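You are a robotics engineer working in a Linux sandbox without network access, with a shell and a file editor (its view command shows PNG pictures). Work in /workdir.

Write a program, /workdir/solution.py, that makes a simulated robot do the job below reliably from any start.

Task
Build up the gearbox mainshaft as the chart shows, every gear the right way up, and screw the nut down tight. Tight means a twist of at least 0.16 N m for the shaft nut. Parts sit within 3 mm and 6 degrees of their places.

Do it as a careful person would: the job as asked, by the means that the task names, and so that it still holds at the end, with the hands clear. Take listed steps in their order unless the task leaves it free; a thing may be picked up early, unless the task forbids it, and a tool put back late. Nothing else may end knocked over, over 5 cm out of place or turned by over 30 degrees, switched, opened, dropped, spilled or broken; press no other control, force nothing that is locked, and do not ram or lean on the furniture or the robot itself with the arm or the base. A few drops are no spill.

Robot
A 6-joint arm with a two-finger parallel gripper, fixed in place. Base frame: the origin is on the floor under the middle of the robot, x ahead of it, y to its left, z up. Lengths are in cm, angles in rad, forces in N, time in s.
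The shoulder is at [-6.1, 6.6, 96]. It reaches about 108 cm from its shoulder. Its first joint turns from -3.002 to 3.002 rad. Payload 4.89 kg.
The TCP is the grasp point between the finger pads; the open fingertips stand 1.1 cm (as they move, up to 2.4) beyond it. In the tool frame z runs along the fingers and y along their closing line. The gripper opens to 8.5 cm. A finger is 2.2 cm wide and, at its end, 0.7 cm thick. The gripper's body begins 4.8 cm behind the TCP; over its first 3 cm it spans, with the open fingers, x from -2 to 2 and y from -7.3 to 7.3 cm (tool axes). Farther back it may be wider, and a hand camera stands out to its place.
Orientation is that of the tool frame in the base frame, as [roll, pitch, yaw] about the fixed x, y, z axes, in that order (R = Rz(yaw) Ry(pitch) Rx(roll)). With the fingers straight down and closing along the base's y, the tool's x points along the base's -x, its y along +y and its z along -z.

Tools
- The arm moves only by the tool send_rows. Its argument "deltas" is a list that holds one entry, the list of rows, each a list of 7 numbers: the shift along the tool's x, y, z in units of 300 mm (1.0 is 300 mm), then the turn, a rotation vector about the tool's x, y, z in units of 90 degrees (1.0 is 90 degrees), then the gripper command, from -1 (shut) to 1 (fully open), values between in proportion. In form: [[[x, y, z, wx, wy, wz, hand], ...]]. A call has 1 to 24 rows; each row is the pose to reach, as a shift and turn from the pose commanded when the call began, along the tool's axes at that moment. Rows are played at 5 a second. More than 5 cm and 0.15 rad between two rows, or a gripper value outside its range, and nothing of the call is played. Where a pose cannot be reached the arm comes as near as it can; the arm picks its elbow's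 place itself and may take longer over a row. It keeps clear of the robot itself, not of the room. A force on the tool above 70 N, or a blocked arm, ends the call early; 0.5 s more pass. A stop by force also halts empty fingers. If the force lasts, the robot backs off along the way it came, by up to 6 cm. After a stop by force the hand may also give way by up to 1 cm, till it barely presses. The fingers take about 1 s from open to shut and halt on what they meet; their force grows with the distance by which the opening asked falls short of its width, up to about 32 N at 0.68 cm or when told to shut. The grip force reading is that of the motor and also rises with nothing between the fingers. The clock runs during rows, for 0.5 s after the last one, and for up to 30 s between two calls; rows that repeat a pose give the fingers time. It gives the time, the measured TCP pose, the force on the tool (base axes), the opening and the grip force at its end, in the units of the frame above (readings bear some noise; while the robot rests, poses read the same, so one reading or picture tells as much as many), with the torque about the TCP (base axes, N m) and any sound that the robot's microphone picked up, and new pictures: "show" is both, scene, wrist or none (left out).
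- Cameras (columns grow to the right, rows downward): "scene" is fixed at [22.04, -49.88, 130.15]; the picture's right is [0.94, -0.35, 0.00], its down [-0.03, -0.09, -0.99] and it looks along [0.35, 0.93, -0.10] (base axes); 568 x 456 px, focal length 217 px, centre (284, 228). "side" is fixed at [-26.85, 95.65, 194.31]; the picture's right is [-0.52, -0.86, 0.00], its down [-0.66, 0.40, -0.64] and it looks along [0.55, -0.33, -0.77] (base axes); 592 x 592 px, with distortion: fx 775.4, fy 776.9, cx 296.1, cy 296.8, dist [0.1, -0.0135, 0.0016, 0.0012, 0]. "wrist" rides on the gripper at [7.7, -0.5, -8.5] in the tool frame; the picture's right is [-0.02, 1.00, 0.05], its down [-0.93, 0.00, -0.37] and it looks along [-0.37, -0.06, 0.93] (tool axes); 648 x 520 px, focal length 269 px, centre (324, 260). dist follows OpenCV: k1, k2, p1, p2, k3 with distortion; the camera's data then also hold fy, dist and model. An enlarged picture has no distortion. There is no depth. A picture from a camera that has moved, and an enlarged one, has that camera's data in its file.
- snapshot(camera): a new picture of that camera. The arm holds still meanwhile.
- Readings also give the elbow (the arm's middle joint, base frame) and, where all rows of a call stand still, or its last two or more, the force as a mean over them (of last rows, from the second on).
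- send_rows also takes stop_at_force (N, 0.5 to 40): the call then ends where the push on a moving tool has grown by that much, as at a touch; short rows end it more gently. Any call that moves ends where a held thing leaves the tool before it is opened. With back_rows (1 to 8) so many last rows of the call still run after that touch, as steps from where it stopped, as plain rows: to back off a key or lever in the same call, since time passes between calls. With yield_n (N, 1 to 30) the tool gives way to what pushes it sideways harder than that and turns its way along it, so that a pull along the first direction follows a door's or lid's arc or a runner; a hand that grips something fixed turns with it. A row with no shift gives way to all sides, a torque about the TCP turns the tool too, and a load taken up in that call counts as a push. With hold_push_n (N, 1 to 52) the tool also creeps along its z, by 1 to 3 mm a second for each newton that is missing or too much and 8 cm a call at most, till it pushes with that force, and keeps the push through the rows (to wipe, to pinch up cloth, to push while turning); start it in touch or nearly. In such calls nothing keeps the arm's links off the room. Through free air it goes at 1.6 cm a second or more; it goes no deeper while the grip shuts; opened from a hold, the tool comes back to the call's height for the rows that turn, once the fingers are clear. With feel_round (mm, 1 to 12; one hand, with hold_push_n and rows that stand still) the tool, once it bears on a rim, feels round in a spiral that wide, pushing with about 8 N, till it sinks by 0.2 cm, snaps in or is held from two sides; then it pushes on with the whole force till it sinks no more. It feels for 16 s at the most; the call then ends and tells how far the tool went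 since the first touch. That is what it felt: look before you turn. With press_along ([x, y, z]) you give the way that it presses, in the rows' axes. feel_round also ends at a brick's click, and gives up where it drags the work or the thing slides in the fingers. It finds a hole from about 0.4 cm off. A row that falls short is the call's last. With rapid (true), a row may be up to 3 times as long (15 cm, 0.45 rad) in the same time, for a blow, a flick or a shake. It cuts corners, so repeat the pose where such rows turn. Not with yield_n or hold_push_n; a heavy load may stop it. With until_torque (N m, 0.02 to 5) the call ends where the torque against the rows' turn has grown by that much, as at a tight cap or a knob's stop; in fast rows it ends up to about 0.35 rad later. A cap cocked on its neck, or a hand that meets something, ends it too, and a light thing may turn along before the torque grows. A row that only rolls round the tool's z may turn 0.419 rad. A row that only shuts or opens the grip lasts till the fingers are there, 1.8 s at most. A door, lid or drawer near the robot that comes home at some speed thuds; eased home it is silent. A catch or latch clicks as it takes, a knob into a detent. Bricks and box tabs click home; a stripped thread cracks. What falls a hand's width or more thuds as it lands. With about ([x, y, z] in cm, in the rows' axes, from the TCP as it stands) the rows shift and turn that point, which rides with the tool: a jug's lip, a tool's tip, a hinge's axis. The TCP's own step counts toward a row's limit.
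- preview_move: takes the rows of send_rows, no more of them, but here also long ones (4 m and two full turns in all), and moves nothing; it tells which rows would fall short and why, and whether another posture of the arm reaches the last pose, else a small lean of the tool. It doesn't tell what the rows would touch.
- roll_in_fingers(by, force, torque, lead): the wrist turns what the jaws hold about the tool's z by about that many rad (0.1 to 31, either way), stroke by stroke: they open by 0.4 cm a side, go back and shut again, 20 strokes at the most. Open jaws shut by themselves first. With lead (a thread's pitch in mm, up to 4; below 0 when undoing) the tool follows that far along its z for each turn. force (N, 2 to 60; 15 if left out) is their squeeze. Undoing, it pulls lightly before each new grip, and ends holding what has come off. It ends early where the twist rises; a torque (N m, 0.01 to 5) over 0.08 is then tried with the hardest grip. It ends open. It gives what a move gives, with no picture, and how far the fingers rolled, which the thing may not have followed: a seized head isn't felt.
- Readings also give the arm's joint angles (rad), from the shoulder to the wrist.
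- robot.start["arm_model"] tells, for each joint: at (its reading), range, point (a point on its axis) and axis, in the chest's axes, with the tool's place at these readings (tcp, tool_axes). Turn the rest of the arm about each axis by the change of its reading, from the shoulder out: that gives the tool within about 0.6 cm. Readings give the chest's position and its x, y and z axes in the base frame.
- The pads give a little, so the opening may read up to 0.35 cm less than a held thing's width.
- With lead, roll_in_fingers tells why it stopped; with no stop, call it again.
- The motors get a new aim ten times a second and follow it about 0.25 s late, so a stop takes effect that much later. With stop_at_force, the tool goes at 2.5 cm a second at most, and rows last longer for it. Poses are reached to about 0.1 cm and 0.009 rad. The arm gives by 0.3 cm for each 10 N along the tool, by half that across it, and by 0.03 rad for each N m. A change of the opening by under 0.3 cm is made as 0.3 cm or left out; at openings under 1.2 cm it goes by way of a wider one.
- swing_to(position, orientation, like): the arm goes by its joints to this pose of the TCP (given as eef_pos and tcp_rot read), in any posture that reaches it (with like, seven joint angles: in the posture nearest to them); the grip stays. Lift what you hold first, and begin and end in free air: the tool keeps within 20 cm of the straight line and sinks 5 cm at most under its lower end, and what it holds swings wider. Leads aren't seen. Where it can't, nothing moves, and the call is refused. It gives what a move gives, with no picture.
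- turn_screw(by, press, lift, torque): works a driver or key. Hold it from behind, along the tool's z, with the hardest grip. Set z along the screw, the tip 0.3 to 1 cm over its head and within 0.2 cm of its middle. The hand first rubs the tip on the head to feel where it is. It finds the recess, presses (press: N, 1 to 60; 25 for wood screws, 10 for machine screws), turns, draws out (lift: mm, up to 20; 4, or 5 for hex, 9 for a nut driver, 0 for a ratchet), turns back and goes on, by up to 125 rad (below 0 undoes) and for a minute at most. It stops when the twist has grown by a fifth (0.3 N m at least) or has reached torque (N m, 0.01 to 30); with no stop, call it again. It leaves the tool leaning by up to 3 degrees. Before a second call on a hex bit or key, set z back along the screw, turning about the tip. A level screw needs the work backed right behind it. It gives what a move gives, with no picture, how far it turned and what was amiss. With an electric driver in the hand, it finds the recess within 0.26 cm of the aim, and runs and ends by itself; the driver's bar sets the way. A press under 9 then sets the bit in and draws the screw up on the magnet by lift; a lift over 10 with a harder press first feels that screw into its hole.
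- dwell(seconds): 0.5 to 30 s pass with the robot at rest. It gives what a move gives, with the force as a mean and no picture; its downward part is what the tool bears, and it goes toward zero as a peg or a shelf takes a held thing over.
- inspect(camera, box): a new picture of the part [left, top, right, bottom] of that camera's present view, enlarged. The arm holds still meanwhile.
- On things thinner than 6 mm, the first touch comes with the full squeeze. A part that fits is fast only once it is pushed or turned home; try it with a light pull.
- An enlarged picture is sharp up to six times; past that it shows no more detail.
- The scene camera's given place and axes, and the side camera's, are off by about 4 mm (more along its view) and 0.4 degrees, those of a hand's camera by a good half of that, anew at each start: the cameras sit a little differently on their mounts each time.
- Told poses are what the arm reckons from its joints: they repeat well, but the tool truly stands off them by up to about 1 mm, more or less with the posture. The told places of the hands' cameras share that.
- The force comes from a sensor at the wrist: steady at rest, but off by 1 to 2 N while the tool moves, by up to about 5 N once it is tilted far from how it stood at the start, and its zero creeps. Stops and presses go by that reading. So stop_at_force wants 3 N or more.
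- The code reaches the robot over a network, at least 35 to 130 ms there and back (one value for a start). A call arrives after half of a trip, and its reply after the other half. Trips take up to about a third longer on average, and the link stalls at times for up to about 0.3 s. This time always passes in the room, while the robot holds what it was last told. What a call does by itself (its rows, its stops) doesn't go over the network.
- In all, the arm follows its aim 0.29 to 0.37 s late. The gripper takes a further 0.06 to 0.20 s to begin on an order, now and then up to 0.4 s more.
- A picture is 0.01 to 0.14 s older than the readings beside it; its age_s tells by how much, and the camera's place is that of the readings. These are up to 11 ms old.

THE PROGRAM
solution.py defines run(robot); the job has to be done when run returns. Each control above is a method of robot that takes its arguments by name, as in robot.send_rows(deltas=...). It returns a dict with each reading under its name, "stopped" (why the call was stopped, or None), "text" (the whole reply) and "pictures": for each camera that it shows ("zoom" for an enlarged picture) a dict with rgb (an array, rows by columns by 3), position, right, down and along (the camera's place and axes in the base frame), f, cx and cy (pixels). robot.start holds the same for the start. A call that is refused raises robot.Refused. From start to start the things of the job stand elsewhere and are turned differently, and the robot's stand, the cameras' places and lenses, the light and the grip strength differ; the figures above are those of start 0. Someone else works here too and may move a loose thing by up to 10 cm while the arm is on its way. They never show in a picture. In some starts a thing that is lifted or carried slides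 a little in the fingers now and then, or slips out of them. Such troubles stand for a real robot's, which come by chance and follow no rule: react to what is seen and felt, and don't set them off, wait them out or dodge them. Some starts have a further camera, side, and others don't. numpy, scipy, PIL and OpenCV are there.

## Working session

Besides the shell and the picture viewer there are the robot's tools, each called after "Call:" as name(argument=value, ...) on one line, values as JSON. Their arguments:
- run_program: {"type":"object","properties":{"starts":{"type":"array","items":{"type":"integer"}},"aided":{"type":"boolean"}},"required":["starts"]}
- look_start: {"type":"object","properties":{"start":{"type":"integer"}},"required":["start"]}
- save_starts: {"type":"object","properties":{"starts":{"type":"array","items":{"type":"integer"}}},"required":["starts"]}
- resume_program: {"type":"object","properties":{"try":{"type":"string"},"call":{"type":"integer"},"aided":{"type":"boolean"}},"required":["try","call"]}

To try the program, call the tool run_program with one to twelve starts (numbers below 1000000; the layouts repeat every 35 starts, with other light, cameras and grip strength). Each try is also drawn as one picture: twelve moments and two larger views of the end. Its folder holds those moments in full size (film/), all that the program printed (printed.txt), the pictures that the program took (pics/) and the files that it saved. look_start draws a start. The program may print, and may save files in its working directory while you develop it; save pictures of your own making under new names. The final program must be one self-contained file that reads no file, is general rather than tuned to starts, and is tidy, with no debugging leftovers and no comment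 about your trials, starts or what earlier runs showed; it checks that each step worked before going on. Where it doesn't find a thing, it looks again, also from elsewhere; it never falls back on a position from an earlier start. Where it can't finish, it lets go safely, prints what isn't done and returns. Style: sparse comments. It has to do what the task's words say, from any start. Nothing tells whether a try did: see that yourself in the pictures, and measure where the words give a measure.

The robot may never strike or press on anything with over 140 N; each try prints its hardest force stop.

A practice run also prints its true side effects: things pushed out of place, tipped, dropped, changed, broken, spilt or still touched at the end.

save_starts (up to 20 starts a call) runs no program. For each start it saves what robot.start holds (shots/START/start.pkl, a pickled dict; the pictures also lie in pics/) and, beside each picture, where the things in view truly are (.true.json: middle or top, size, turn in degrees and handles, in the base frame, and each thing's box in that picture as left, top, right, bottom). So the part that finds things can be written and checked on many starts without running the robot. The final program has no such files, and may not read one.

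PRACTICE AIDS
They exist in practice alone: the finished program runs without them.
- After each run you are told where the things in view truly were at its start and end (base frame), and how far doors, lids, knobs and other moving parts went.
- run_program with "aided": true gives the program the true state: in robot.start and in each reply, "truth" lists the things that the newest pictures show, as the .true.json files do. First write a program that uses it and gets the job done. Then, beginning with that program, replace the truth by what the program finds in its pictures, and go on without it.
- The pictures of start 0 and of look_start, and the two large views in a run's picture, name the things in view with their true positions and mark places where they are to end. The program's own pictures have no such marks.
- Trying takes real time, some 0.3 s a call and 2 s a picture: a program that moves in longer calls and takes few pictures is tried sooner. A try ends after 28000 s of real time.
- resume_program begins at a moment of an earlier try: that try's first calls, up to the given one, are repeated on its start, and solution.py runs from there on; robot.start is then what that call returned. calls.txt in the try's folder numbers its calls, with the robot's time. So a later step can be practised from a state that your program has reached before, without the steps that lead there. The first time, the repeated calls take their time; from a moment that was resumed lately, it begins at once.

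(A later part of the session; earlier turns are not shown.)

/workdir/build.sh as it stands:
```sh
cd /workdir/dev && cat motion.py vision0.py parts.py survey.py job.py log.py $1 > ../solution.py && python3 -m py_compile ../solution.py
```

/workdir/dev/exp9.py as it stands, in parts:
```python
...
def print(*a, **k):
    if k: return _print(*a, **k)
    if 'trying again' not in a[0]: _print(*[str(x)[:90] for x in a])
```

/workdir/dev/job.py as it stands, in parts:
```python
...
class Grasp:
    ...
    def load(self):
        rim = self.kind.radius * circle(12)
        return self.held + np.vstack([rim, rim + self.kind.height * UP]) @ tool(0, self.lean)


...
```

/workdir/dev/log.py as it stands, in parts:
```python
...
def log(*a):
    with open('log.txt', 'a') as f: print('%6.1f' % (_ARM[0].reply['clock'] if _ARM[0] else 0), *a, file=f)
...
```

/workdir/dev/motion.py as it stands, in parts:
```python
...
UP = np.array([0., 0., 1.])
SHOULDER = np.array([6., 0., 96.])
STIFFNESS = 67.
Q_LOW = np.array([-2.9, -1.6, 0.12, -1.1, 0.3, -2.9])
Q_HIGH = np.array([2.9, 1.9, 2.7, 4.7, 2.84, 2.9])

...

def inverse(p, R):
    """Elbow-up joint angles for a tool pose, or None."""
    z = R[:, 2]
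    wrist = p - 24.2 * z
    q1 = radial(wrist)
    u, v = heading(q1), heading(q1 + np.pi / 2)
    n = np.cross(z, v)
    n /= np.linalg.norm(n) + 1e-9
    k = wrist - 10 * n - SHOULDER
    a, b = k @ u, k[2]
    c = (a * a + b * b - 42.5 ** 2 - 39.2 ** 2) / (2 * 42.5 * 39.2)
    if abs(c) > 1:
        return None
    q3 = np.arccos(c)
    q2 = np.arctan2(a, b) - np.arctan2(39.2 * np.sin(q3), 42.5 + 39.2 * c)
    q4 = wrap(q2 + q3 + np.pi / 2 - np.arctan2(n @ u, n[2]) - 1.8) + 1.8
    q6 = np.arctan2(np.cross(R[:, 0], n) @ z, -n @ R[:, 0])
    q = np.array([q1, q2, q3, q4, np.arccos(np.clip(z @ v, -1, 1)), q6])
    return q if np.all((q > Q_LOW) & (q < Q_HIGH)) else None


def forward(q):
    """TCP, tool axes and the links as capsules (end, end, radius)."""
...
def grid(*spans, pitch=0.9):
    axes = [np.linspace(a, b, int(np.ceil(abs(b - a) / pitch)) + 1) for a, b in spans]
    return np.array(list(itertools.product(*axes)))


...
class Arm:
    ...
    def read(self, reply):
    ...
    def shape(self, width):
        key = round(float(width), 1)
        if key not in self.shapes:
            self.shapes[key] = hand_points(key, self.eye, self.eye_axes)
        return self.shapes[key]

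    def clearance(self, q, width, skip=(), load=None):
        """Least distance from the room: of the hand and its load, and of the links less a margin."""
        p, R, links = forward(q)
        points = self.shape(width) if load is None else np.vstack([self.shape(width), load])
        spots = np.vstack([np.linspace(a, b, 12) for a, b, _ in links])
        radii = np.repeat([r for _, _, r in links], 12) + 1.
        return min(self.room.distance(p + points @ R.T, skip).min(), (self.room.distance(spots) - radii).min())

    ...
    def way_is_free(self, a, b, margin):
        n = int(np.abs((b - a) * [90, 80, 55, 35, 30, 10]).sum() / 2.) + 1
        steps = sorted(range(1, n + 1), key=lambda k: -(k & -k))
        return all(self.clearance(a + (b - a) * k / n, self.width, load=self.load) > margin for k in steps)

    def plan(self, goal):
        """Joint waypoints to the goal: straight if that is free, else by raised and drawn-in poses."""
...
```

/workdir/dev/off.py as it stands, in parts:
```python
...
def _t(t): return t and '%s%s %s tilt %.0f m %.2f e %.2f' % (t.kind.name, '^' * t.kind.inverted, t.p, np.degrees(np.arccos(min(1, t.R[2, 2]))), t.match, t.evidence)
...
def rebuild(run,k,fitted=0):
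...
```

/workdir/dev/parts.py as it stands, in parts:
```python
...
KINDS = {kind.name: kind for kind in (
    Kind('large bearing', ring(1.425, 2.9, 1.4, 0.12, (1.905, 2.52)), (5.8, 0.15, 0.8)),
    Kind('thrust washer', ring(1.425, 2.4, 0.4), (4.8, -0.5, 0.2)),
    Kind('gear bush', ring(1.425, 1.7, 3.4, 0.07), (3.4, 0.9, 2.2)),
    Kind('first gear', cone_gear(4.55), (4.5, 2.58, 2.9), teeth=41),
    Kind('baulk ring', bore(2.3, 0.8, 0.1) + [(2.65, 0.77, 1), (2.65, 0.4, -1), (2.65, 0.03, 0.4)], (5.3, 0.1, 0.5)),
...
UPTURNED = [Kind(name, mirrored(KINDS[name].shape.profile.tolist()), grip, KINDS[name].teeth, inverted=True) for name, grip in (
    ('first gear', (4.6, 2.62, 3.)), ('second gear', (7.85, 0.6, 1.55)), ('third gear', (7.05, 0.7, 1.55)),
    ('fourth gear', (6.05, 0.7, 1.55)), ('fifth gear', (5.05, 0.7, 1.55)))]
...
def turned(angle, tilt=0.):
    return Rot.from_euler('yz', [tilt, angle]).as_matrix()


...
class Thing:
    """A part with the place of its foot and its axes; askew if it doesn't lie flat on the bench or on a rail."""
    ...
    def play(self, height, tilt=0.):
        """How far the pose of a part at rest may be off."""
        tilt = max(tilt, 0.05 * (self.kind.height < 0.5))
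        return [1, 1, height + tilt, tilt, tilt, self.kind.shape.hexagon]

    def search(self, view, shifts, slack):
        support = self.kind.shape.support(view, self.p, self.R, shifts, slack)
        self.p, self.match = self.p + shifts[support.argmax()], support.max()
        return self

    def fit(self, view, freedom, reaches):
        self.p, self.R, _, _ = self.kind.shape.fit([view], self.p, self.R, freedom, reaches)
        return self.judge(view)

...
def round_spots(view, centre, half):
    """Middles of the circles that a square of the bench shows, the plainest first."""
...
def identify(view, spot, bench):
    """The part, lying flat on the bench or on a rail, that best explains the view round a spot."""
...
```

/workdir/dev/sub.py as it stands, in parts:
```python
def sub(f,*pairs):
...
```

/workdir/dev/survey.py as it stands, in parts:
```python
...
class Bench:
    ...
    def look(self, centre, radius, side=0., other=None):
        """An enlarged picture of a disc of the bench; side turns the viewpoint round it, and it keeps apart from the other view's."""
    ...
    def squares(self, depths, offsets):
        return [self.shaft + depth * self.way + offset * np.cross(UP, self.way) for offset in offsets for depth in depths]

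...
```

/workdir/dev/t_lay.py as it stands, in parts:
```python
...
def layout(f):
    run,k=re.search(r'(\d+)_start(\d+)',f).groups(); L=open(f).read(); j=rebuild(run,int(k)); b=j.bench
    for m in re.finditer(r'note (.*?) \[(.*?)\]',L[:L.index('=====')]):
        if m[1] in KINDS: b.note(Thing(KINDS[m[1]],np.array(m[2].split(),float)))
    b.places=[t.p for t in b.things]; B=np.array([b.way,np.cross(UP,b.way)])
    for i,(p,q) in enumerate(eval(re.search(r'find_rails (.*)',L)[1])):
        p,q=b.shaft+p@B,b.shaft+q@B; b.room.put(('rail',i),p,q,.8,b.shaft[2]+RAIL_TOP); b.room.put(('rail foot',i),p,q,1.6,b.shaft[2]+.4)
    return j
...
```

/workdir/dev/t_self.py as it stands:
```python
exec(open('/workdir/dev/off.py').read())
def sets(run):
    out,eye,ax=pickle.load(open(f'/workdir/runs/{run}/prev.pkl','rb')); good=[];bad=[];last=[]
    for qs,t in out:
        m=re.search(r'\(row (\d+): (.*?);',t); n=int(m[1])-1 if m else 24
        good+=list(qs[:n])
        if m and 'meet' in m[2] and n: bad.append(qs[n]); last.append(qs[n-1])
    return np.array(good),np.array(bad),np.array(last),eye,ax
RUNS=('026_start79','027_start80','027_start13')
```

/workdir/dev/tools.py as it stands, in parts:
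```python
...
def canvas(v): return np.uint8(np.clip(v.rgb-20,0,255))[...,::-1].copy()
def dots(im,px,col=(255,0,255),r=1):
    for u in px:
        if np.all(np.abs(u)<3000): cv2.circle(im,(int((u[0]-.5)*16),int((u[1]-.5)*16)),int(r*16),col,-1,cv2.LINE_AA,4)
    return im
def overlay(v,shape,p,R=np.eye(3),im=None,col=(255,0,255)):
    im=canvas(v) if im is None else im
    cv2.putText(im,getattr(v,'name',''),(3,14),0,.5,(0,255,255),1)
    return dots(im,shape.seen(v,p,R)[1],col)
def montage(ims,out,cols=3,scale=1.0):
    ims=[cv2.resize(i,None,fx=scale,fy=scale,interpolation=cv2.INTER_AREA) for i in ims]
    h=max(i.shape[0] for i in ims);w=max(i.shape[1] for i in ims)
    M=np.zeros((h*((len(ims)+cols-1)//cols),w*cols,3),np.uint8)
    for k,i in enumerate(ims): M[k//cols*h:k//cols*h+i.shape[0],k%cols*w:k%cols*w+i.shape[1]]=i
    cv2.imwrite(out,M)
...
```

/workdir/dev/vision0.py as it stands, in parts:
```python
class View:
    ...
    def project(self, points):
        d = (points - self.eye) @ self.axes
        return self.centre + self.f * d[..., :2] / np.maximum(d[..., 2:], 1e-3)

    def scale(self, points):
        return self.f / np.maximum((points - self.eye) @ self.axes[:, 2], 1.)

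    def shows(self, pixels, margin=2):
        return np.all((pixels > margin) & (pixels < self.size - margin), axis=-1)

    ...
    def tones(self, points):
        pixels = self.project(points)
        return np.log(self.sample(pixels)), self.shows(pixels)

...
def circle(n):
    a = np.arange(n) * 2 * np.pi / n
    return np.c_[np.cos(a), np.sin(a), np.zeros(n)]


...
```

```bash
cd /workdir && cat > /tmp/b.py <<'EOF'
exec(open('/workdir/dev/t_self.py').read())
def seg(P,a,b):
    t=np.clip((P-a)@(b-a)/((b-a)@(b-a)+1e-9),0,1); return np.linalg.norm(P-a-t[:,None]*(b-a),axis=1).min()
H=np.array([(9,-.5,-11),(0,7,-6),(0,-7,-6),(0,5,1),(0,-5,1),(-5,0,-10)])
def feats(q):
    p,R,L=forward(q); P=p+H@R.T
    return [*q,seg(np.array([[-16.6,-5.3]]),L[0][0][:2],L[0][1][:2]), seg(P,*L[2][:2]), seg(P,*L[0][:2]), seg(P,SHOULDER,SHOULDER-40*UP),*p]
G=[];B=[];A=[]
for run in RUNS+('028_start79',):
    g,b,l,eye,ax=sets(run); R0=forward(g[0])[1]
    ok=[np.trace(R0.T@forward(q)[1])>1+2*np.cos(2.75) for q in b]
    G+=[feats(q) for q in g[::3]]; B+=[feats(q) for q in b[ok]]; A+=[feats(q) for q in l[ok]]
G=np.array(G);B=np.array(B);A=np.array(A)
T=np.array([1.85,2.12,10,8.5,11,17])
def gap(X): return np.c_[(X[:,0]+1.85)*10,(2.12-X[:,0])*10,X[:,6:10]-T[2:]]
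k=gap(B).argmin(1)
for i in range(6): print(i,(k==i).sum(),np.sort(gap(B)[k==i,i])[-7:],'lastgood',np.sort(gap(A)[k==i,i])[:3],'good flagged %.1f%%'%((gap(G)[:,i]<0).mean()*100))
print(B[gap(B).min(1)>0])
print(np.sort([feats(np.delete(pickle.load(open(f'shots/{k}/start.pkl','rb'))['joint angles'],2))[6] for k in range(35)])[:8])
EOF
python3 /tmp/b.py
```

```text
0 55 [3.42 3.44 3.81 3.85 4.01 4.17 4.31] lastgood [-6.19 -5.28 -3.27] good flagged 0.2%
1 2 [-1.12 -0.4 ] lastgood [-0.09  0.51] good flagged 0.1%
2 254 [-0.37 -0.13  0.24  0.32  0.4   0.4   2.13] lastgood [-4.87 -4.77 -4.74] good flagged 2.4%
3 38 [0.63 0.66 0.67 0.87 1.   1.08 4.11] lastgood [-0.    0.01  0.03] good flagged 1.3%
4 31 [-1.86 -1.78 -1.7  -1.63 -1.56 -1.55 -1.27] lastgood [-5.36 -4.83 -3.51] good flagged 0.1%
5 9 [-4.87 -4.51 -4.44 -3.83 -3.25 -3.21 -1.79] lastgood [-5.56 -3.86 -3.73] good flagged 0.1%
[[  0.15   0.3    1.63   2.35   2.59   0.93  27.91   8.58  49.8   60.52  70.07   2.59 115.08]
 [ -0.03   0.18   2.16   2.86   2.57   0.77  29.94   8.9   43.74  45.15  56.85  -8.65 104.39]
 [  1.26   0.07   2.37   2.28   2.67   1.62  13.46   9.5   33.78  30.13  24.94  32.05  95.86]
 [  0.3   -0.99   1.77   0.75   1.52   1.06  12.13  18.86  19.89  28.69   2.8   14.37 122.74]
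 [  0.73  -0.25   2.2    2.03   2.65   1.48  10.32   9.13  37.35  35.31  38.78  18.65 112.08]
 [  0.63   0.02   1.82   2.2    2.59   0.93  21.84   8.57  47.43  52.27  52.53  25.32 120.03]
 [ -0.34  -0.67   2.55   2.66   2.58   0.7   26.32   8.99  27.47  26.58  29.24 -15.67 115.47]
 [ -1.46  -0.52   1.65   1.14   1.55  -0.32  36.95  16.39  34.2   39.74  22.37 -22.85 125.64]
 [  0.69   0.24   1.37   2.     2.6    1.13  21.14   8.58  48.85  65.34  59.55  34.37 127.87]
 [  2.05  -0.01   1.96   2.67   1.36  -0.15  10.4   19.62  45.82  51.4  -37.61  43.93 112.89]
 [ -0.64   0.22   1.74   2.4    2.59   0.99  34.94   8.53  49.09  56.76  49.54 -41.84 115.22]
 [ -1.38  -0.45   1.54   1.03   1.82  -1.08  37.    12.61  32.15  38.36  17.88 -23.08 128.37]
 [  2.03  -0.02   1.87   1.82   1.53   1.01  10.24  21.49  40.81  43.81 -27.32  35.14 103.22]
 [ -1.51  -0.49   1.62   1.05   1.47   0.85  36.89  21.29  30.95  36.98  23.21 -22.57 125.66]
 [  0.14  -0.31   1.98   1.78   2.61   1.3   18.83   8.85  40.86  42.22  43.9   -2.37 121.72]
 [  2.05  -0.01   1.65   1.89   2.42   1.16  10.4   10.79  47.68  54.43 -13.93  48.8  122.58]
 [ -1.63  -0.53   1.74   1.28   1.01  -0.72  36.64  21.27  35.42  44.    30.66 -28.07 126.93]
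 [ -0.86  -0.01   1.82   2.29   2.57   0.95  35.95   8.74  48.16  53.36  34.81 -44.55 121.99]
 [ -0.65   0.1    2.03   2.19   2.61   1.36  34.99   9.03  42.93  43.4   39.64 -35.21 105.99]
 [ -1.58  -0.43   1.66   1.35   1.54  -0.08  36.77  18.19  36.15  44.06  19.88 -32.33 125.08]
 [ -1.43  -0.48   1.6    1.13   1.59  -1.15  36.98  15.43  32.87  39.69  22.41 -24.17 126.83]
 [ -1.45  -0.34   1.52   1.24   1.68  -1.53  36.96  16.07  37.17  43.09  20.64 -31.89 127.82]
 [ -1.54  -0.37   1.63   1.26   1.73  -1.29  36.84  14.32  35.24  39.65  16.44 -31.84 123.9 ]
 [  0.1    0.14   1.9    2.7    2.61   0.73  28.49   8.69  48.    53.22  62.78  -1.67 116.5 ]
 [ -1.51  -0.31   1.59   1.32   1.44  -1.1   36.89  17.01  38.32  45.48  24.62 -34.44 124.2 ]
 [  0.99   0.52   2.26   2.86   2.6    1.34  16.96   9.16  40.91  38.75  37.2   34.29  84.55]
 [  0.04  -0.28   2.05   1.87   2.62   1.25  21.18   8.6   39.64  40.52  44.06  -5.99 118.25]
 [  0.53   0.87   1.73   2.7    2.6    1.47  23.18   9.58  49.53  56.34  64.43  26.04  78.05]
 [ -1.69  -0.48   1.79   1.32   1.61  -1.33  36.5   15.85  31.37  35.36  15.07 -29.82 119.51]
 [ -0.35   0.63   1.08   1.68   2.69   1.6   32.88   9.13  46.86  69.87  72.25 -33.16 114.05]
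 [ -1.51  -0.42   1.63   0.83   0.97  -1.7   36.89  23.84  30.68  43.72  34.44 -19.6  126.48]
 [ -1.47  -0.33   1.56   1.31   1.42  -0.82  36.94  17.05  40.04  47.98  26.61 -33.16 126.53]
 [  1.14   0.27   2.09   2.78   2.56   0.84  14.9    8.86  45.43  47.09  34.44  45.94 101.09]
 [ -1.42  -0.55   1.58   1.03   1.57  -1.38  36.99  16.5   30.36  38.18  22.58 -19.   128.3 ]
 [ -0.19   0.53   2.45   3.07   2.65  -1.6   31.45   9.37  36.29  31.57  42.54 -14.96  83.3 ]
 [  0.42   1.11   0.68   2.07   2.64  -1.74  24.67   8.85  48.91  81.51  90.52  29.12  98.25]
 [  0.74   1.04   1.     2.75   2.57  -1.95  20.47   9.    49.14  79.26  75.65  53.67  96.36]
 [  0.2    0.26   2.31   2.47   2.76  -1.46  27.42   8.75  37.26  34.55  48.13  -0.87  93.87]
 [ -0.13   1.03   1.22   2.46   2.64  -1.74  30.95   8.83  49.52  71.75  83.49 -18.44  84.33]
 [  0.34   0.24   2.05   2.5    2.64  -1.66  25.66   9.17  44.28  45.02  57.36   9.9  102.2 ]
 [  0.16   0.99   0.72   1.79   2.7   -1.59  27.78   8.78  47.43  78.68  91.33   5.53 104.53]
 [ -0.31   1.     1.28   3.23   2.61  -2.34  32.56   8.53  45.14  72.59  81.01 -32.09  94.53]
 [  0.8    0.58   1.8    2.71   2.59  -1.96  19.53   8.81  49.22  56.13  55.5   41.03  94.68]
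 [  0.15   1.03   0.99   2.91   2.6   -2.54  27.9    9.06  48.91  79.41  93.8    6.08 100.82]
 [  0.08   0.06   2.43   2.92   2.59  -1.99  28.71   8.77  36.62  33.47  47.25  -3.85 100.06]
 [  0.19   0.25   1.99   2.91   2.59  -2.07  27.49   8.62  46.9   50.57  63.36   3.61 108.99]
 [ -0.12   1.1    1.11   3.17   2.59  -2.28  30.78   8.59  45.79  76.78  90.   -17.2   93.26]]
[ 8.21  8.32  9.47  9.52  9.87 10.65 11.06 11.73]
```

```bash
cd /workdir && grep -m2 -B3 "would meet" runs/017_start24/log.txt | cut -c1-220; cat > /tmp/b.py <<'EOF'
exec(open('/workdir/dev/t_self.py').read())
for run in RUNS:
    g,b,l,eye,ax=sets(run)
    s=b[(b[:,0]<-1)&(b[:,0]>-1.8)&(b[:,1]>-.7)&(b[:,4]<2.5)]
    print(run,len(s)); print(np.array([np.r_[q[:3],forward(q)[2][2][0]] for q in s]))
EOF
python3 /tmp/b.py
```

```text
1168.6 size_up [15.99 78.05 74.65] gear bush [15.28 79.16 73.72] tilt 25 m 0.32 e -0.09
1177.7 size_up [ 8.86 86.58 74.65] gear bush [ 8.86 88.68 74.28] tilt 37 m 0.25 e -0.36
1186.0 size_up [30.43 79.55 74.65] gear bush [29.22 78.08 79.72] tilt 69 m 0.37 e 0.03
1200.7    TRAVEL STOPPED | F [ 1.1 -1.   0.9] T [0.09, 0.17, 0.03] w 8.52 g 0.1 out of reach, approached as far as the arm can: row 9 (row 9: the arm would meet the robot's body; short by 1.4 cm and 0.052 rad)
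--
1689.2 size_up [22.7  84.41 74.65] gear bush [21.35 85.44 74.44] tilt 72 m 0.23 e -0.32
1698.1 size_up [21.64 85.53 74.65] gear bush [19.99 86.29 74.73] tilt 73 m 0.26 e -0.24
1707.1 size_up [24.3  83.37 74.65] gear bush [23.06 84.   75.06] tilt 72 m 0.29 e -0.15
1717.2    TRAVEL STOPPED | F [ 0.9 -0.1  0. ] T [-0.02, 0.14, 0.01] w 8.52 g 0.1 out of reach, approached as far as the arm can: row 6 (row 6: the arm would meet the robot's body; short by 2.0 cm and 0.122 rad)
026_start79 0
[]
027_start80 8
[[ -1.41  -0.39   1.57   3.32  16.1  135.24]
 [ -1.46  -0.52   1.65   3.75  21.15 132.8 ]
 [ -1.38  -0.45   1.54   2.59  18.12 134.29]
 [ -1.51  -0.49   1.62   4.74  19.99 133.48]
 [ -1.63  -0.53   1.74   7.35  21.54 132.61]
 [ -1.01  -0.25   1.61   0.47   8.73 137.22]
 [ -1.58  -0.43   1.66   6.13  17.64 134.67]
 [ -1.43  -0.48   1.6    3.32  19.26 133.79]]
027_start13 9
[[ -1.07  -0.27   2.33   0.65   9.85 137.  ]
 [ -1.45  -0.34   1.52   4.26  14.24 136.01]
 [ -1.54  -0.37   1.63   5.53  15.26 135.66]
 [ -1.32  -0.5    2.33   0.95  19.64 133.35]
 [ -1.51  -0.31   1.59   5.23  13.11 136.42]
 [ -1.69  -0.48   1.79   8.25  19.4  133.75]
 [ -1.51  -0.42   1.63   4.88  17.24 134.83]
 [ -1.47  -0.33   1.56   4.59  13.77 136.18]
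 [ -1.42  -0.55   1.58   2.63  21.99 132.21]]
```

```bash
cd /workdir && cat > /tmp/b.py <<'EOF'
exec(open('/workdir/dev/t_self.py').read())
from scipy.spatial import cKDTree
def pts(q):
    p,R,L=forward(q); return np.vstack([np.linspace(a,b,int(np.linalg.norm(b-a)/2)+2) for a,b,r in L]+[p+R@[7.7,0,-9.5],p-5*R[:,2]])
S=[sets(r) for r in RUNS+('028_start79',)]
tree=cKDTree(np.vstack([pts(q) for s in S for q in s[0] if forward(q)[2][2][0][2]>130 or forward(q)[2][2][1][2]>130]))
X=grid((-40,50),(-50,50),(126,176),pitch=2.); d=tree.query(X)[0]; X=X[d>5]
bad=[q for s in S for q in s[1] if -1.8<q[0]<-.9 and q[1]>-.7 and q[4]<2.5 and q[2]<2.2]
c=sum(cKDTree(pts(q)).query(X)[0]<7.5 for q in bad); print(len(bad))
for k in np.argsort(-c)[:12]: print(X[k],c[k])
for z in (146,150,154,158):
    print(z)
    for y in range(-50,51,10): print('%4d'%y,''.join('%3d'%min(99,tree.query([x,y,z])[0]) for x in range(-30,51,5)))
EOF
python3 /tmp/b.py
```

```text
16
[  2. -14. 150.] 13
[  2. -14. 148.] 13
[  2. -16. 150.] 13
[  4. -16. 152.] 13
[  2. -18. 150.] 12
[  2. -18. 148.] 12
[  4. -20. 152.] 12
[  2. -16. 148.] 12
[  4. -18. 152.] 12
[  6. -18. 154.] 11
[  2. -16. 152.] 11
[  2. -18. 152.] 11
146
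 -50  18 14  9  4  2  1  1  1  0  0  0  0  0  0  0  0  0
 -40  20 15 10  6  2  3  1  2  1  0  0  0  0  0  0  0  0
 -30  23 19 14 10  6  2  2  2  2  1  0  0  0  0  0  0  0
 -20  22 19 16 13  9  5  4  2  0  0  0  0  0  0  0  0  0
 -10  18 15 11  9  6  4  4  0  0  0  0  0  0  0  0  0  0
   0  16 13  9  6  2  0  0  0  0  0  0  0  0  0  0  0  0
  10  17 14 11  7  3  1  0  0  0  0  0  0  0  0  0  0  0
  20  12 10  8  7  5  4  1  0  0  0  0  0  0  0  0  0  0
  30   5  3  1  0  1  0  1  0  0  0  0  0  0  0  0  0  0
  40   3  2  1  0  0  0  0  0  0  0  0  0  0  0  0  0  0
  50   0  0  1  1  0  0  0  0  0  0  0  0  0  0  0  0  0
150
 -50  18 13  8  3  1  2  2  2  2  2  2  2  1  1  1  1  1
 -40  21 16 12  8  6  5  3  4  4  1  2  1  0  0  0  0  2
 -30  24 20 16 12  8  6  5  6  4  1  1  0  0  0  0  0  1
 -20  25 22 19 15 11  9  8  3  0  0  0  0  0  0  0  0  0
 -10  20 17 14 11  9  7  5  1  0  0  0  0  0  0  0  0  0
   0  19 16 12  8  4  1  1  0  0  0  0  0  0  0  0  0  0
  10  20 17 13  9  4  1  1  0  0  0  0  0  0  0  0  0  0
  20  12 10  9  8  8  7  4  3  1  0  0  0  0  0  0  0  0
  30   4  5  3  1  0  0  1  0  0  0  0  0  0  0  0  0  0
  40   1  0  1  0  1  1  1  0  0  0  1  0  0  1  0  0  0
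  50   0  0  0  0  0  0  0  1  0  0  1  0  0  0  1  0  1
154
 -50  17 13  8  5  4  5  5  5  5  5  5  3  1  2  1  5  3
 -40  22 18 14 11 10  8  7  8  6  5  2  4  4  2  1  1  3
 -30  25 21 18 14 12 10  9  9  6  4  3  0  2  1  3  1  1
 -20  28 25 21 17 14 12 10  6  3  1  1  1  1  1  1  1  0
 -10  23 19 16 13 10  9  6  3  1  1  1  1  1  0  1  1  1
   0  22 18 14 10  7  2  1  1  0  0  0  0  0  1  0  1  2
  10  22 18 13  8  4  1  0  0  0  0  0  1  0  1  0  0  1
  20  12 12 11  9  8  8  7  5  3  1  1  1  1  1  0  1  1
  30   3  7  5  3  2  3  3  3  3  2  1  1  0  2  1  1  0
  40   3  2  2  1  1  2  1  2  2  2  2  1  0  1  0  2  1
  50   1  1  2  3  1  0  0  1  1  1  1  2  1  2  2  2  2
158
 -50  18 14 10  7  7  8  8  8  8  8  7  6  5  5  5  7  6
 -40  23 19 16 14 13 11 11 11 10  7  6  6  6  4  4  5  6
 -30  27 24 20 17 15 14 13 11  9  8  6  3  4  3  5  5  5
 -20  30 27 23 20 18 16 12  8  6  5  4  3  4  1  3  5  2
 -10  25 22 18 15 12 10  9  6  4  4  3  3  3  3  4  5  4
   0  25 21 17 13  9  6  5  3  3  3  1  2  2  2  2  5  3
  10  23 19 14 10  6  4  4  4  3  3  4  4  4  4  2  2  2
  20  13 15 13 11 10  9  8  6  4  2  3  3  4  5  4  5  4
  30   6  9  8  7  6  7  7  7  5  5  3  3  2  4  4  4  4
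  40   6  6  5  5  5  5  5  6  5  5  4  3  3  4  4  5  4
  50   4  5  5  4  3  2  3  3  2  2  3  4  4  4  4  5  5
```

```bash
cd /workdir && grep -h "farther" runs/02[35]_start79/log.txt | cut -c1-300; grep -h -B14 "farther" runs/025_start79/log.txt | grep -v "^  *\(File\|\^\)" | cut -c1-260 | head; grep "TRAVEL" runs/025_start79/log.txt | tail -2 | cut -c1-300
```

```text
Refused: row 12 steps farther than a row can; nothing moved
1890.2    TRAVEL STOPPED | F [ 1.2  0.  -1.7] T [0.02, 0.15, 0.0] w 8.5 g 0.0 out of reach, approached as far as the arm can: row 2 (row 2: the arm would meet the robot's body; short by 0.5 cm and 0.122 rad)
1892.3    TRAVEL STOPPED | F [ 0.  -0.8  0.2] T [0.09, 0.0, 0.01] w 8.5 g 0.0 out of reach, approached as far as the arm can: row 2 (row 2: the arm would meet the robot's body; short by 0.9 cm and 0.122 rad)
```

```bash
cd /workdir && cat dev/sub.py && python3 - <<'EOF'
exec(open('dev/sub.py').read())
sub('motion.py',
"""Q_LOW = np.array([-2.9, -1.6, 0.12, -1.1, 0.3, -2.9])
Q_HIGH = np.array([2.9, 1.9, 2.7, 4.7, 2.84, 2.9])""",
"""Q_LOW = np.array([-1.8, -1.6, 0.12, -1.1, 0.3, -2.9])
Q_HIGH = np.array([2.12, 1.9, 2.7, 4.7, 2.48, 2.9])""",
'''def inverse(p, R):''',
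'''def leeway(q):
    """How much farther the upper arm may lean back before the arm meets its mast or folds onto itself."""
    mast = np.interp(q[0], (-0.85, -0.65, 0.25, 0.45, 0.6, 1.3, 2.12), (-0.2, -0.75, -0.75, -0.45, -0.27, -0.23, 0.1))
    return q[1] - max(mast, q[2] - 2.95)


def inverse(p, R):''',
"    if abs(c) > 1:\n", "    if abs(c) > 1 or abs(k @ v - 13.4) > 0.01:\n",
"np.all((q > Q_LOW) & (q < Q_HIGH)) else None", "np.all((q > Q_LOW) & (q < Q_HIGH)) and leeway(q) > 0.02 else None",
"""        steps = sorted(range(1, n + 1), key=lambda k: -(k & -k))
        return all(self.clearance(a + (b - a) * k / n, self.width, load=self.load) > margin for k in steps)""",
"""        steps = [a + (b - a) * k / n for k in sorted(range(1, n + 1), key=lambda k: -(k & -k))]
        return all(leeway(q) > min(leeway(a) - 0.01, 0) and self.clearance(q, self.width, load=self.load) > margin for q in steps)""",
)
EOF
cat > /tmp/b.py <<'EOF'
exec(open('/workdir/dev/t_self.py').read())
for run in RUNS+('028_start79',):
    g,b,l,eye,ax=sets(run); R0=forward(g[0])[1]
    for q in b:
        if leeway(q)>-.01 and np.all((q>Q_LOW)&(q<Q_HIGH)) and np.trace(R0.T@forward(q)[1])>1+2*np.cos(2.75): print(q,forward(q)[0])
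print(np.sort([leeway(np.delete(pickle.load(open(f'shots/{k}/start.pkl','rb'))['joint angles'],2)) for k in range(35)])[:8])
EOF
python3 /tmp/b.py
```

```text
def sub(f,*pairs):
    s=open('/workdir/dev/'+f).read()
    for a,b in zip(pairs[::2],pairs[1::2]):
        if isinstance(a,tuple):
            i=s.index(a[0]); j=s.index(a[1],i) if a[1] else len(s); s=s[:i]+b+s[j:]; continue
        assert s.count(a)==1,(f,a,s.count(a))
        s=s.replace(a,b)
    open('/workdir/dev/'+f,'w').write(s)
[0.41 0.17 2.57 1.82 2.12 2.76] [16.67  5.53 81.31]
[-1.75 -0.14  2.54  1.36  1.03  0.26] [ 30.17 -12.15  90.04]
[0.04 0.06 0.06 0.06 0.06 0.09 0.09 0.12]
```

```bash
cd /workdir && python3 - <<'EOF'
exec(open('dev/sub.py').read())
sub('motion.py', "[-1.8, -1.6,", "[-1.7, -1.6,",
"    if abs(c) > 1 or abs(k @ v - 13.4) > 0.01:\n", "    if abs(c) > 1 or abs(k @ v - 13.4) > 0.01 or np.linalg.norm(p - SHOULDER) < 28:\n")
EOF
cat > dev/t_view.py <<'EOF'
exec(open('/workdir/dev/t_lay.py').read().split('def work')[0])
def logs():
    F={}
    for f in sorted(glob.glob('/workdir/runs/*/log.txt')):
        L=open(f).read()
        if '=====' in L and 'find_rails' in L and 'find_chart' in L and 'measure_shaft True' in L: F[int(re.search(r'start(\d+)',f)[1])%35]=f
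    return [F[k] for k in sorted(F)]
def live(j):
    a=j.arm
    def travel(p,R,rest=1):
        q=inverse(p,R); a.plan(q); a.q,a.p,a.R=q,p,R; return True
    a.travel=travel
def work(f):
    globals()['log']=lambda *a:None
    j=layout(f); b=j.bench; live(j); out=[]
    class Vw: pass
    def zoom(*a): v=Vw(); v.eye=j.arm.p+j.arm.R@j.arm.eye; return v
    b.zoom=zoom; B=np.array([b.way,np.cross(UP,b.way)])
    for tag,side,C in (('S',0,b.squares((-9,10),(-39,-13,13,39))),('k',.7,b.squares((-14,0,14),(-46,-23,0,23,46)))):
        for c in C:
            try:
                if not b.look(c,16,side): out.append('%s%s r%.0f'%(tag,(B@(c-b.shaft)).round().astype(int).tolist(),np.hypot(*(c-SHOULDER)[:2])))
            except Blocked: out.append('BLOCKED')
    for t in b.things:
        v=b.look(t.p,5.5,.7)
        if not v or not b.look(t.p,5.5,-.7,v): out.append('%s r%.0f'%(t.kind.name,np.hypot(*(t.p-SHOULDER)[:2])))
    return '%s: %s'%(f.split('/')[-2][9:],', '.join(out))
if __name__=='__main__': print(' | '.join(Pool(2).map(work,logs())))
EOF
time python3 dev/t_view.py; time python3 dev/t_lay.py
```

```text
0:  | 1:  | 72:  | 73:  | 74:  | 75:  | 76:  | 77:  | 43:  | 9:  | 80:  | 81:  | 12:  | 13:  | 14:  | 16:  | 17:  | 18:  | 19:  | 21:  | 22:  | 23:  | 24:  | 25:  | 27:  | 63:  | 64:  | 65:  | 66:  | 67:  | 69: 
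0: small bearing staged | 1: lock washer staged | 72: thrust washer staged, shaft nut staged | 73: blue shim staged, shaft nut staged | 74: blue shim staged, shaft nut staged | 75:  | 76: shaft nut staged | 77: baulk ring staged, thrust washer staged, shaft nut staged | 43: blue shim staged | 9: synchro hub staged | 80:  | 81:  | 12:  | 13:  | 14: shaft nut staged | 16:  | 17:  | 18:  | 19:  | 21:  | 22: blue shim staged | 23:  | 24: shaft nut staged | 25:  | 27:  | 63:  | 64:  | 65:  | 66: third gear staged, shaft nut staged | 67: synchro hub staged, shaft nut staged | 69: 
real	1m8.648s
user	2m3.954s
sys	0m0.171s

real	4m9.947s
user	7m43.035s
sys	0m0.176s
```

```bash
cd /workdir && grep -n "note\|measure" runs/025_start79/log.txt | head -30 | cut -c1-200; cat > /tmp/c.py <<'EOF'
exec(open('/workdir/dev/off.py').read())
j=rebuild('025',79); b=j.bench; P=np.array([89.6,-18.8,b.shaft[2]]); ims=[]
for f in sorted(glob.glob('runs/025_start79/pics/*_zoom.json'))[:70]:
    v=V(f,b.mount); v.screens=b.screens
    if v.shows(v.project(P[None]),60)[0] and v.scale(P)>18:
        S=[s for s in round_spots(v,P,3)[:3]]
        T=[Thing(KINDS[n],P) for n in ('third gear','fourth gear')]
        T=[t.fit(v,t.play(.04),(.12,.08,.05)) for t in T]
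        print(v.name,v.eye-P,[_t(identify(v,s,P[2])) for s in S[:1]],[_t(t) for t in T])
        if len(ims)<4: ims+=[canvas(v),overlay(v,T[1].kind.shape,T[1].p)]
montage(ims,'/tmp/m.png',2,.8)
EOF
python3 /tmp/c.py
```

```text
3:  37.6 measure_shaft True [72.432, -2.618, 73.962] [0.6494, 0.7604, 0.0] [-0.04442, -0.29156, 0.26252, -0.00324, 0.00278, -0.00148]
4:  54.4 note third gear [ 89.61 -18.82  73.96] tilt 0 m 0.55 e 1.08
5:  57.0 note small bearing [104.27 -24.33  73.97] tilt 0 m 0.76 e 2.17
6:  59.6 note shaft nut [ 87.83 -36.7   73.97] tilt 0 m 0.78 e 1.02
7:  59.6 note wide spacer [ 88.46 -32.06  73.96] tilt 0 m 0.80 e 1.55
8:  59.6 note baulk ring [ 86.41 -26.41  73.95] tilt 0 m 0.83 e 1.42
9:  59.6 note lock washer [ 97.25 -26.75  75.16] tilt 0 m 0.76 e 1.24
10:  66.9 note gear bush [98.42 -8.16 73.96] tilt 0 m 0.80 e 1.61
11:  71.9 note first gear [ 77.95 -17.33  73.96] tilt 0 m 0.78 e 2.32
12:  71.9 note synchro hub [84.66 -5.41 73.98] tilt 0 m 0.75 e 2.06
13:  76.9 note fifth gear [76.03  7.   73.96] tilt 0 m 0.80 e 2.38
14:  80.0 note third gear [48.12 10.19 73.96] tilt 0 m 0.88 e 2.80
15:  80.0 note second gear [65.27  5.47 73.96] tilt 0 m 0.80 e 2.35
16:  80.0 note gear bush [53.11 -2.8  73.96] tilt 0 m 0.76 e 1.46
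17:  80.0 note baulk ring [66.92 16.22 73.96] tilt 0 m 0.82 e 1.38
18:  80.0 note large bearing [ 59.02 -10.41  73.96] tilt 0 m 0.72 e 1.97
19:  80.0 note narrow spacer [57.62 19.75 73.96] tilt 0 m 0.72 e 1.19
20:  89.0 note thrust washer [38.02 12.5  75.15] tilt 1 m 0.82 e 1.43
21:  89.0 note thrust washer [42.88 18.3  75.17] tilt 1 m 0.82 e 1.43
22:  89.0 note blue shim [47.44 24.36 75.16] tilt 0 m 0.82 e 1.43
23: 103.1 note third gear [ 89.63 -18.83  73.97] tilt 0 m 0.59 e 1.28
24: 107.4 note third gear [48.09 10.21 73.97] tilt 0 m 0.84 e 2.58
031_zoom. [-29.76  18.9   33.58] ['third gear [ 89.69 -18.81  73.97] tilt 0 m 0.46 e 0.56'] ['third gear [ 89.68 -18.81  73.97] tilt 0 m 0.46 e 0.56', 'fourth gear [ 89.68 -18.81  73.97] tilt 0 m 0.44 e 0.49']
037_zoom. [-10.09  -6.7   34.77] ['fourth gear [ 89.62 -18.8   73.96] tilt 0 m 0.61 e 1.39'] ['third gear [ 89.62 -18.8   73.96] tilt 0 m 0.53 e 0.97', 'fourth gear [ 89.62 -18.8   73.96] tilt 0 m 0.61 e 1.39']
039_zoom. [-12.81   4.97  37.22] ['third gear [ 89.66 -18.82  73.97] tilt 0 m 0.57 e 1.18'] ['third gear [ 89.66 -18.82  73.97] tilt 0 m 0.57 e 1.18', 'fourth gear [ 89.66 -18.82  73.97] tilt 0 m 0.45 e 0.55']
041_zoom. [-13.67  -0.4   37.2 ] ['third gear [ 89.61 -18.82  73.96] tilt 0 m 0.55 e 1.08'] ['third gear [ 89.61 -18.82  73.96] tilt 0 m 0.55 e 1.08', 'fourth gear [ 89.61 -18.82  73.96] tilt 0 m 0.47 e 0.64']
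088_zoom. [-9.87  9.54 37.16] ['third gear [ 89.63 -18.82  73.97] tilt 0 m 0.59 e 1.28'] ['third gear [ 89.63 -18.82  73.97] tilt 0 m 0.59 e 1.28', 'fourth gear [ 89.63 -18.82  73.97] tilt 0 m 0.47 e 0.62']
```

View /tmp/m.png

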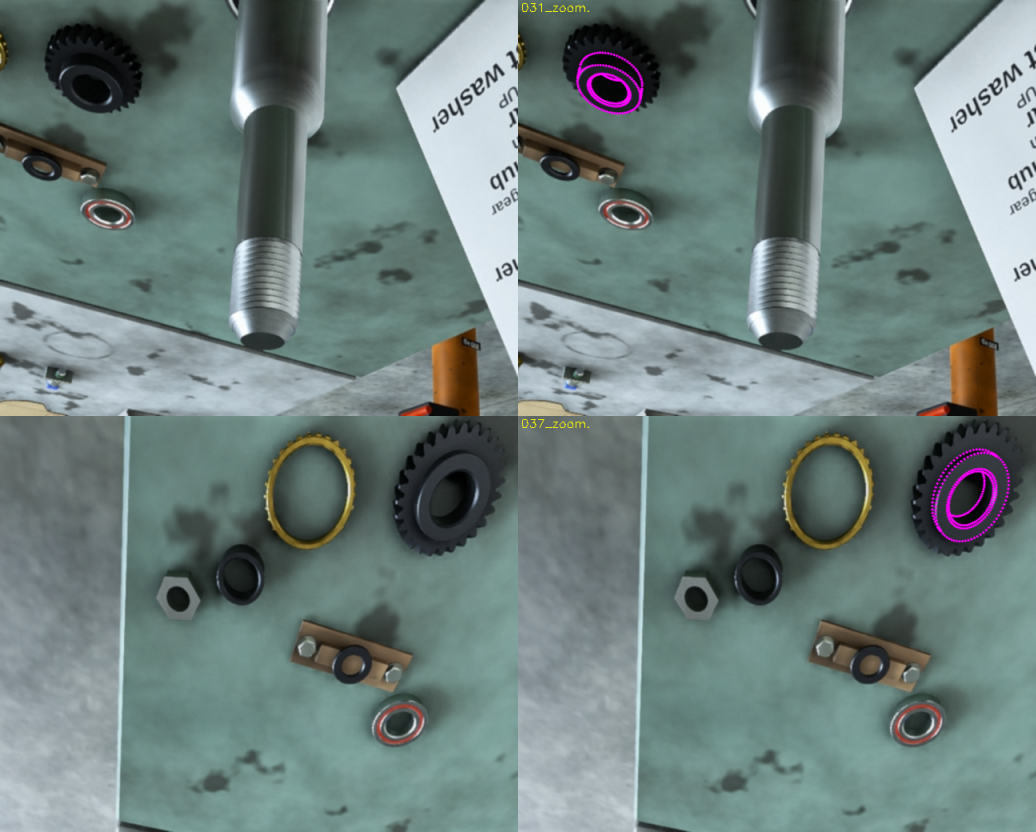

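```bash
cd /workdir && cat > /tmp/c.py <<'EOF'
exec(open('/workdir/dev/off.py').read())
j=rebuild('025',79); b=j.bench; P=np.array([89.62,-18.82,b.shaft[2]]); ims=[]
for n in ('037','039','041','088'):
    v=V(f'runs/025_start79/pics/{n}_zoom',b.mount); im=canvas(v)
    for r in (2.85,3.35):
        rim=P+1.2*UP+r*circle(256); w=np.linalg.norm(np.fft.rfft(v.tones(rim)[0],axis=0),axis=1)**2
        print(n,r,w[22:36].round(0),w[18:48].sum().round()); dots(im,v.project(rim)[::3],r=.6)
    ims.append(im)
montage(ims[1:3],'/tmp/m.png',2,1)
EOF
python3 /tmp/c.py
```

```text
037 2.85 [  20.  143.  203.  123. 2182. 1366. 1645.   90.   19.    3.    1.   15.    9.    1.] 5882.0
037 3.35 [ 0.  1.  2.  4.  6. 10.  8. 11. 18. 21. 22. 17. 16.  8.] 155.0
039 2.85 [   9.   52.    1.   62. 3002.   74. 2252.  148.   27.    2.   14.    7.    1.    1.] 5668.0
039 3.35 [ 1.  1.  1.  5. 11. 12. 22. 32. 33. 34. 37. 44. 22. 14.] 285.0
041 2.85 [  27.   62.    9.  109. 3215.  192. 2586.   31.   84.    2.    1.    5.    3.    3.] 6377.0
041 3.35 [ 10.  18.  17.   8.   6.  11.  31.  84. 124. 133. 113. 103.  57.  33.] 799.0
088 2.85 [  24.    4.   28.   28. 3289.  102. 2527.   49.   60.    3.   41.   18.   15.   10.] 6219.0
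088 3.35 [ 6.  5.  3.  1.  7. 19. 40. 48. 58. 73. 79. 56. 31. 10.] 476.0
```

View /tmp/m.png

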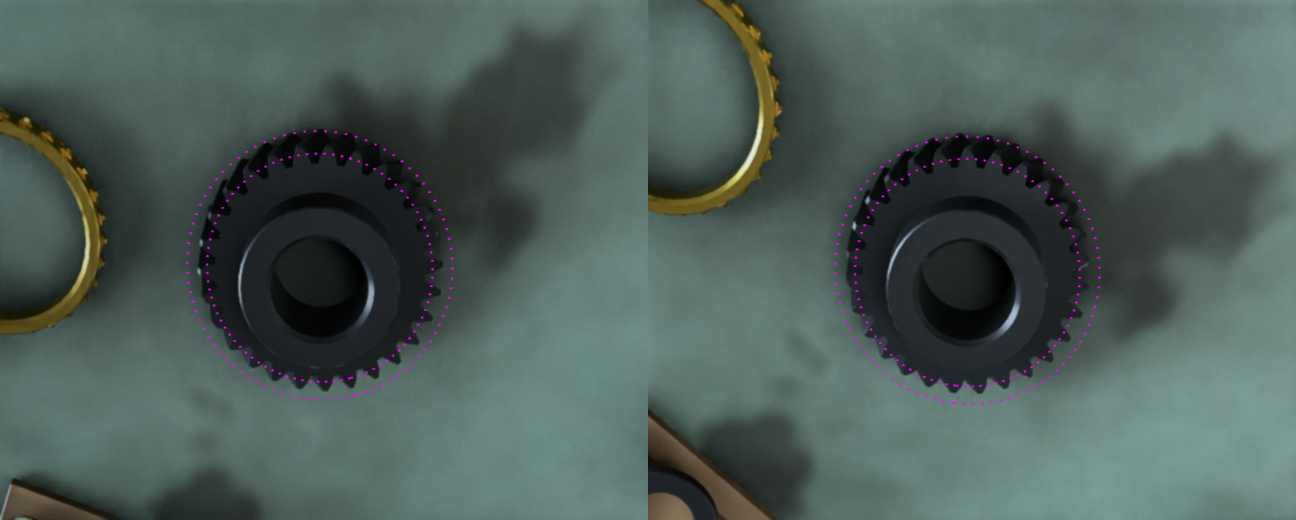

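```bash
cd /workdir && cat > /tmp/c.py <<'EOF'
exec(open('/workdir/dev/t_lay.py').read().split('def work')[0])
log=lambda *a:None
rows=[]
for f in sorted(glob.glob('/workdir/runs/02[035]_start*/log.txt')):
    try: j=layout(f)
    except Exception as e: continue
    b=j.bench
    for g in sorted(glob.glob(f[:-7]+'pics/0[3-8]?_zoom.json')):
        v=V(g,b.mount)
        for t in b.things:
            if t.kind.teeth and v.shows(v.project(t.p+5*circle(8))).all() and v.scale(t.p)>11 and (v.eye-t.p)[2]>1.2*np.hypot(*(v.eye-t.p)[:2]):
                for k in [k for k in (*KINDS.values(),*UPTURNED) if k.teeth]:
                    rim=k.shape.profile[k.shape.profile[:,0].argmax(),1]*UP+(k.radius-.2)*circle(256)
                    w=np.linalg.norm(np.fft.rfft(v.tones(t.p+rim)[0],axis=0),axis=1)**2; tot=w[18:48].sum()
                    rows.append((t.kind.name,k.name+'^'*k.inverted,w[k.teeth]/tot,w[k.teeth-1:k.teeth+2].sum()/tot,np.sqrt(w[k.teeth-1:k.teeth+2].sum())/128/1.7,v.scale(t.p)))
for a in sorted({r[0] for r in rows}):
    for c in sorted({r[1] for r in rows}):
        X=np.array([r[2:] for r in rows if r[:2]==(a,c)])
        if np.percentile(X[:,1],90)>.3: print(a,'as',c,len(X),'one',np.percentile(X[:,0],[5,50,95]),'three',np.percentile(X[:,1],[5,50,95]),'amp',np.percentile(X[:,2],[5,50,95]))
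EOF
python3 /tmp/c.py
```

```text
fifth gear as fifth gear 43 one [0.43 0.81 0.88] three [0.81 0.88 0.91] amp [0.29 0.59 0.83]
fifth gear as fifth gear^ 43 one [0.02 0.16 0.33] three [0.21 0.39 0.48] amp [0.04 0.16 0.26]
fifth gear as fourth gear 43 one [0.02 0.14 0.19] three [0.12 0.41 0.52] amp [0.01 0.05 0.08]
fifth gear as fourth gear^ 43 one [0.05 0.2  0.25] three [0.2  0.54 0.66] amp [0.06 0.22 0.34]
fifth gear as third gear^ 43 one [0.01 0.08 0.15] three [0.06 0.22 0.41] amp [0.   0.01 0.08]
first gear as first gear 61 one [0.4  0.8  0.95] three [0.84 0.95 0.99] amp [0.35 0.57 0.77]
first gear as first gear^ 61 one [0.02 0.31 0.59] three [0.59 0.83 0.97] amp [0.19 0.45 0.71]
fourth gear as fifth gear^ 41 one [0.01 0.09 0.19] three [0.14 0.29 0.54] amp [0.03 0.08 0.12]
fourth gear as fourth gear 41 one [0.2  0.58 0.78] three [0.73 0.91 0.97] amp [0.27 0.5  0.64]
fourth gear as fourth gear^ 41 one [0.01 0.06 0.23] three [0.14 0.29 0.37] amp [0.04 0.12 0.24]
fourth gear as second gear 41 one [0.02 0.07 0.18] three [0.09 0.25 0.5 ] amp [0.   0.04 0.17]
fourth gear as second gear^ 41 one [0.01 0.11 0.15] three [0.06 0.32 0.43] amp [0.   0.03 0.1 ]
fourth gear as third gear 41 one [0.01 0.12 0.22] three [0.07 0.39 0.58] amp [0.01 0.06 0.13]
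fourth gear as third gear^ 41 one [0.09 0.17 0.22] three [0.29 0.48 0.59] amp [0.07 0.13 0.26]
second gear as fifth gear 69 one [0.01 0.05 0.22] three [0.09 0.2  0.33] amp [0.01 0.03 0.04]
second gear as fifth gear^ 69 one [0.   0.05 0.15] three [0.05 0.16 0.36] amp [0.   0.01 0.04]
second gear as first gear 69 one [0.   0.08 0.15] three [0.02 0.24 0.41] amp [0.   0.03 0.08]
second gear as first gear^ 69 one [0.01 0.09 0.19] three [0.02 0.25 0.51] amp [0.01 0.05 0.1 ]
second gear as fourth gear 69 one [0.01 0.06 0.17] three [0.04 0.15 0.46] amp [0.   0.01 0.11]
second gear as second gear 69 one [0.24 0.65 0.87] three [0.84 0.89 0.96] amp [0.32 0.41 0.58]
second gear as second gear^ 69 one [0.05 0.28 0.8 ] three [0.45 0.72 0.97] amp [0.25 0.37 0.59]
second gear as third gear 69 one [0.   0.06 0.19] three [0.06 0.16 0.52] amp [0.   0.13 0.23]
second gear as third gear^ 69 one [0.01 0.04 0.19] three [0.05 0.13 0.48] amp [0.   0.   0.02]
third gear as fifth gear^ 53 one [0.01 0.05 0.17] three [0.06 0.17 0.41] amp [0.   0.01 0.04]
third gear as first gear 53 one [0.01 0.09 0.16] three [0.03 0.27 0.45] amp [0.   0.04 0.08]
third gear as first gear^ 53 one [0.01 0.09 0.17] three [0.04 0.25 0.48] amp [0.   0.04 0.25]
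third gear as fourth gear^ 53 one [0.03 0.17 0.36] three [0.24 0.46 0.83] amp [0.02 0.15 0.29]
third gear as second gear 53 one [0.03 0.12 0.19] three [0.17 0.3  0.54] amp [0.07 0.15 0.34]
third gear as second gear^ 53 one [0.02 0.12 0.28] three [0.17 0.34 0.71] amp [0.08 0.23 0.39]
third gear as third gear 53 one [0.57 0.9  0.96] three [0.92 0.96 0.99] amp [0.4  0.65 0.86]
third gear as third gear^ 53 one [0.02 0.13 0.32] three [0.19 0.35 0.52] amp [0.06 0.14 0.32]
```

```bash
cd /workdir && python3 - <<'EOF'
s=open('/tmp/c.py').read()
s=s.replace("(k.radius-.2)*circle(256)\n","(k.radius-.2)*circle(256)@turned(np.arctan2(*(v.eye-t.p)[1::-1])).T\n                    F=np.fft.rfft(v.tones(t.p+rim)[0],axis=0)\n")
s=s.replace("w[k.teeth-1:k.teeth+2].sum()/tot","(w[k.teeth]+np.linalg.norm(F[k.teeth-1]+F[k.teeth+1])**2/2)/tot").replace(",'amp',np.percentile(X[:,2],[5,50,95])","").replace(">.3:",">.45:")
open('/tmp/c.py','w').write(s)
EOF
python3 /tmp/c.py
```

```text
fifth gear as fifth gear 43 one [0.44 0.81 0.87] three [0.7  0.86 0.91]
fifth gear as fourth gear 43 one [0.02 0.13 0.19] three [0.05 0.38 0.5 ]
fifth gear as fourth gear^ 43 one [0.05 0.19 0.25] three [0.1  0.53 0.65]
first gear as first gear 61 one [0.4  0.8  0.95] three [0.75 0.91 0.97]
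first gear as first gear^ 61 one [0.02 0.31 0.59] three [0.03 0.47 0.65]
fourth gear as fifth gear^ 41 one [0.   0.09 0.19] three [0.02 0.21 0.52]
fourth gear as fourth gear 41 one [0.2  0.57 0.78] three [0.64 0.85 0.92]
fourth gear as third gear 41 one [0.01 0.12 0.22] three [0.05 0.36 0.56]
fourth gear as third gear^ 41 one [0.09 0.17 0.22] three [0.22 0.47 0.59]
second gear as second gear 69 one [0.24 0.65 0.86] three [0.67 0.86 0.94]
second gear as second gear^ 69 one [0.05 0.28 0.8 ] three [0.16 0.41 0.85]
second gear as third gear 69 one [0.   0.07 0.18] three [0.01 0.12 0.5 ]
third gear as first gear^ 53 one [0.01 0.09 0.17] three [0.03 0.23 0.48]
third gear as fourth gear^ 53 one [0.03 0.17 0.36] three [0.06 0.41 0.82]
third gear as second gear 53 one [0.03 0.13 0.2 ] three [0.06 0.26 0.52]
third gear as second gear^ 53 one [0.02 0.13 0.28] three [0.04 0.28 0.69]
third gear as third gear 53 one [0.57 0.89 0.96] three [0.85 0.95 0.99]
```

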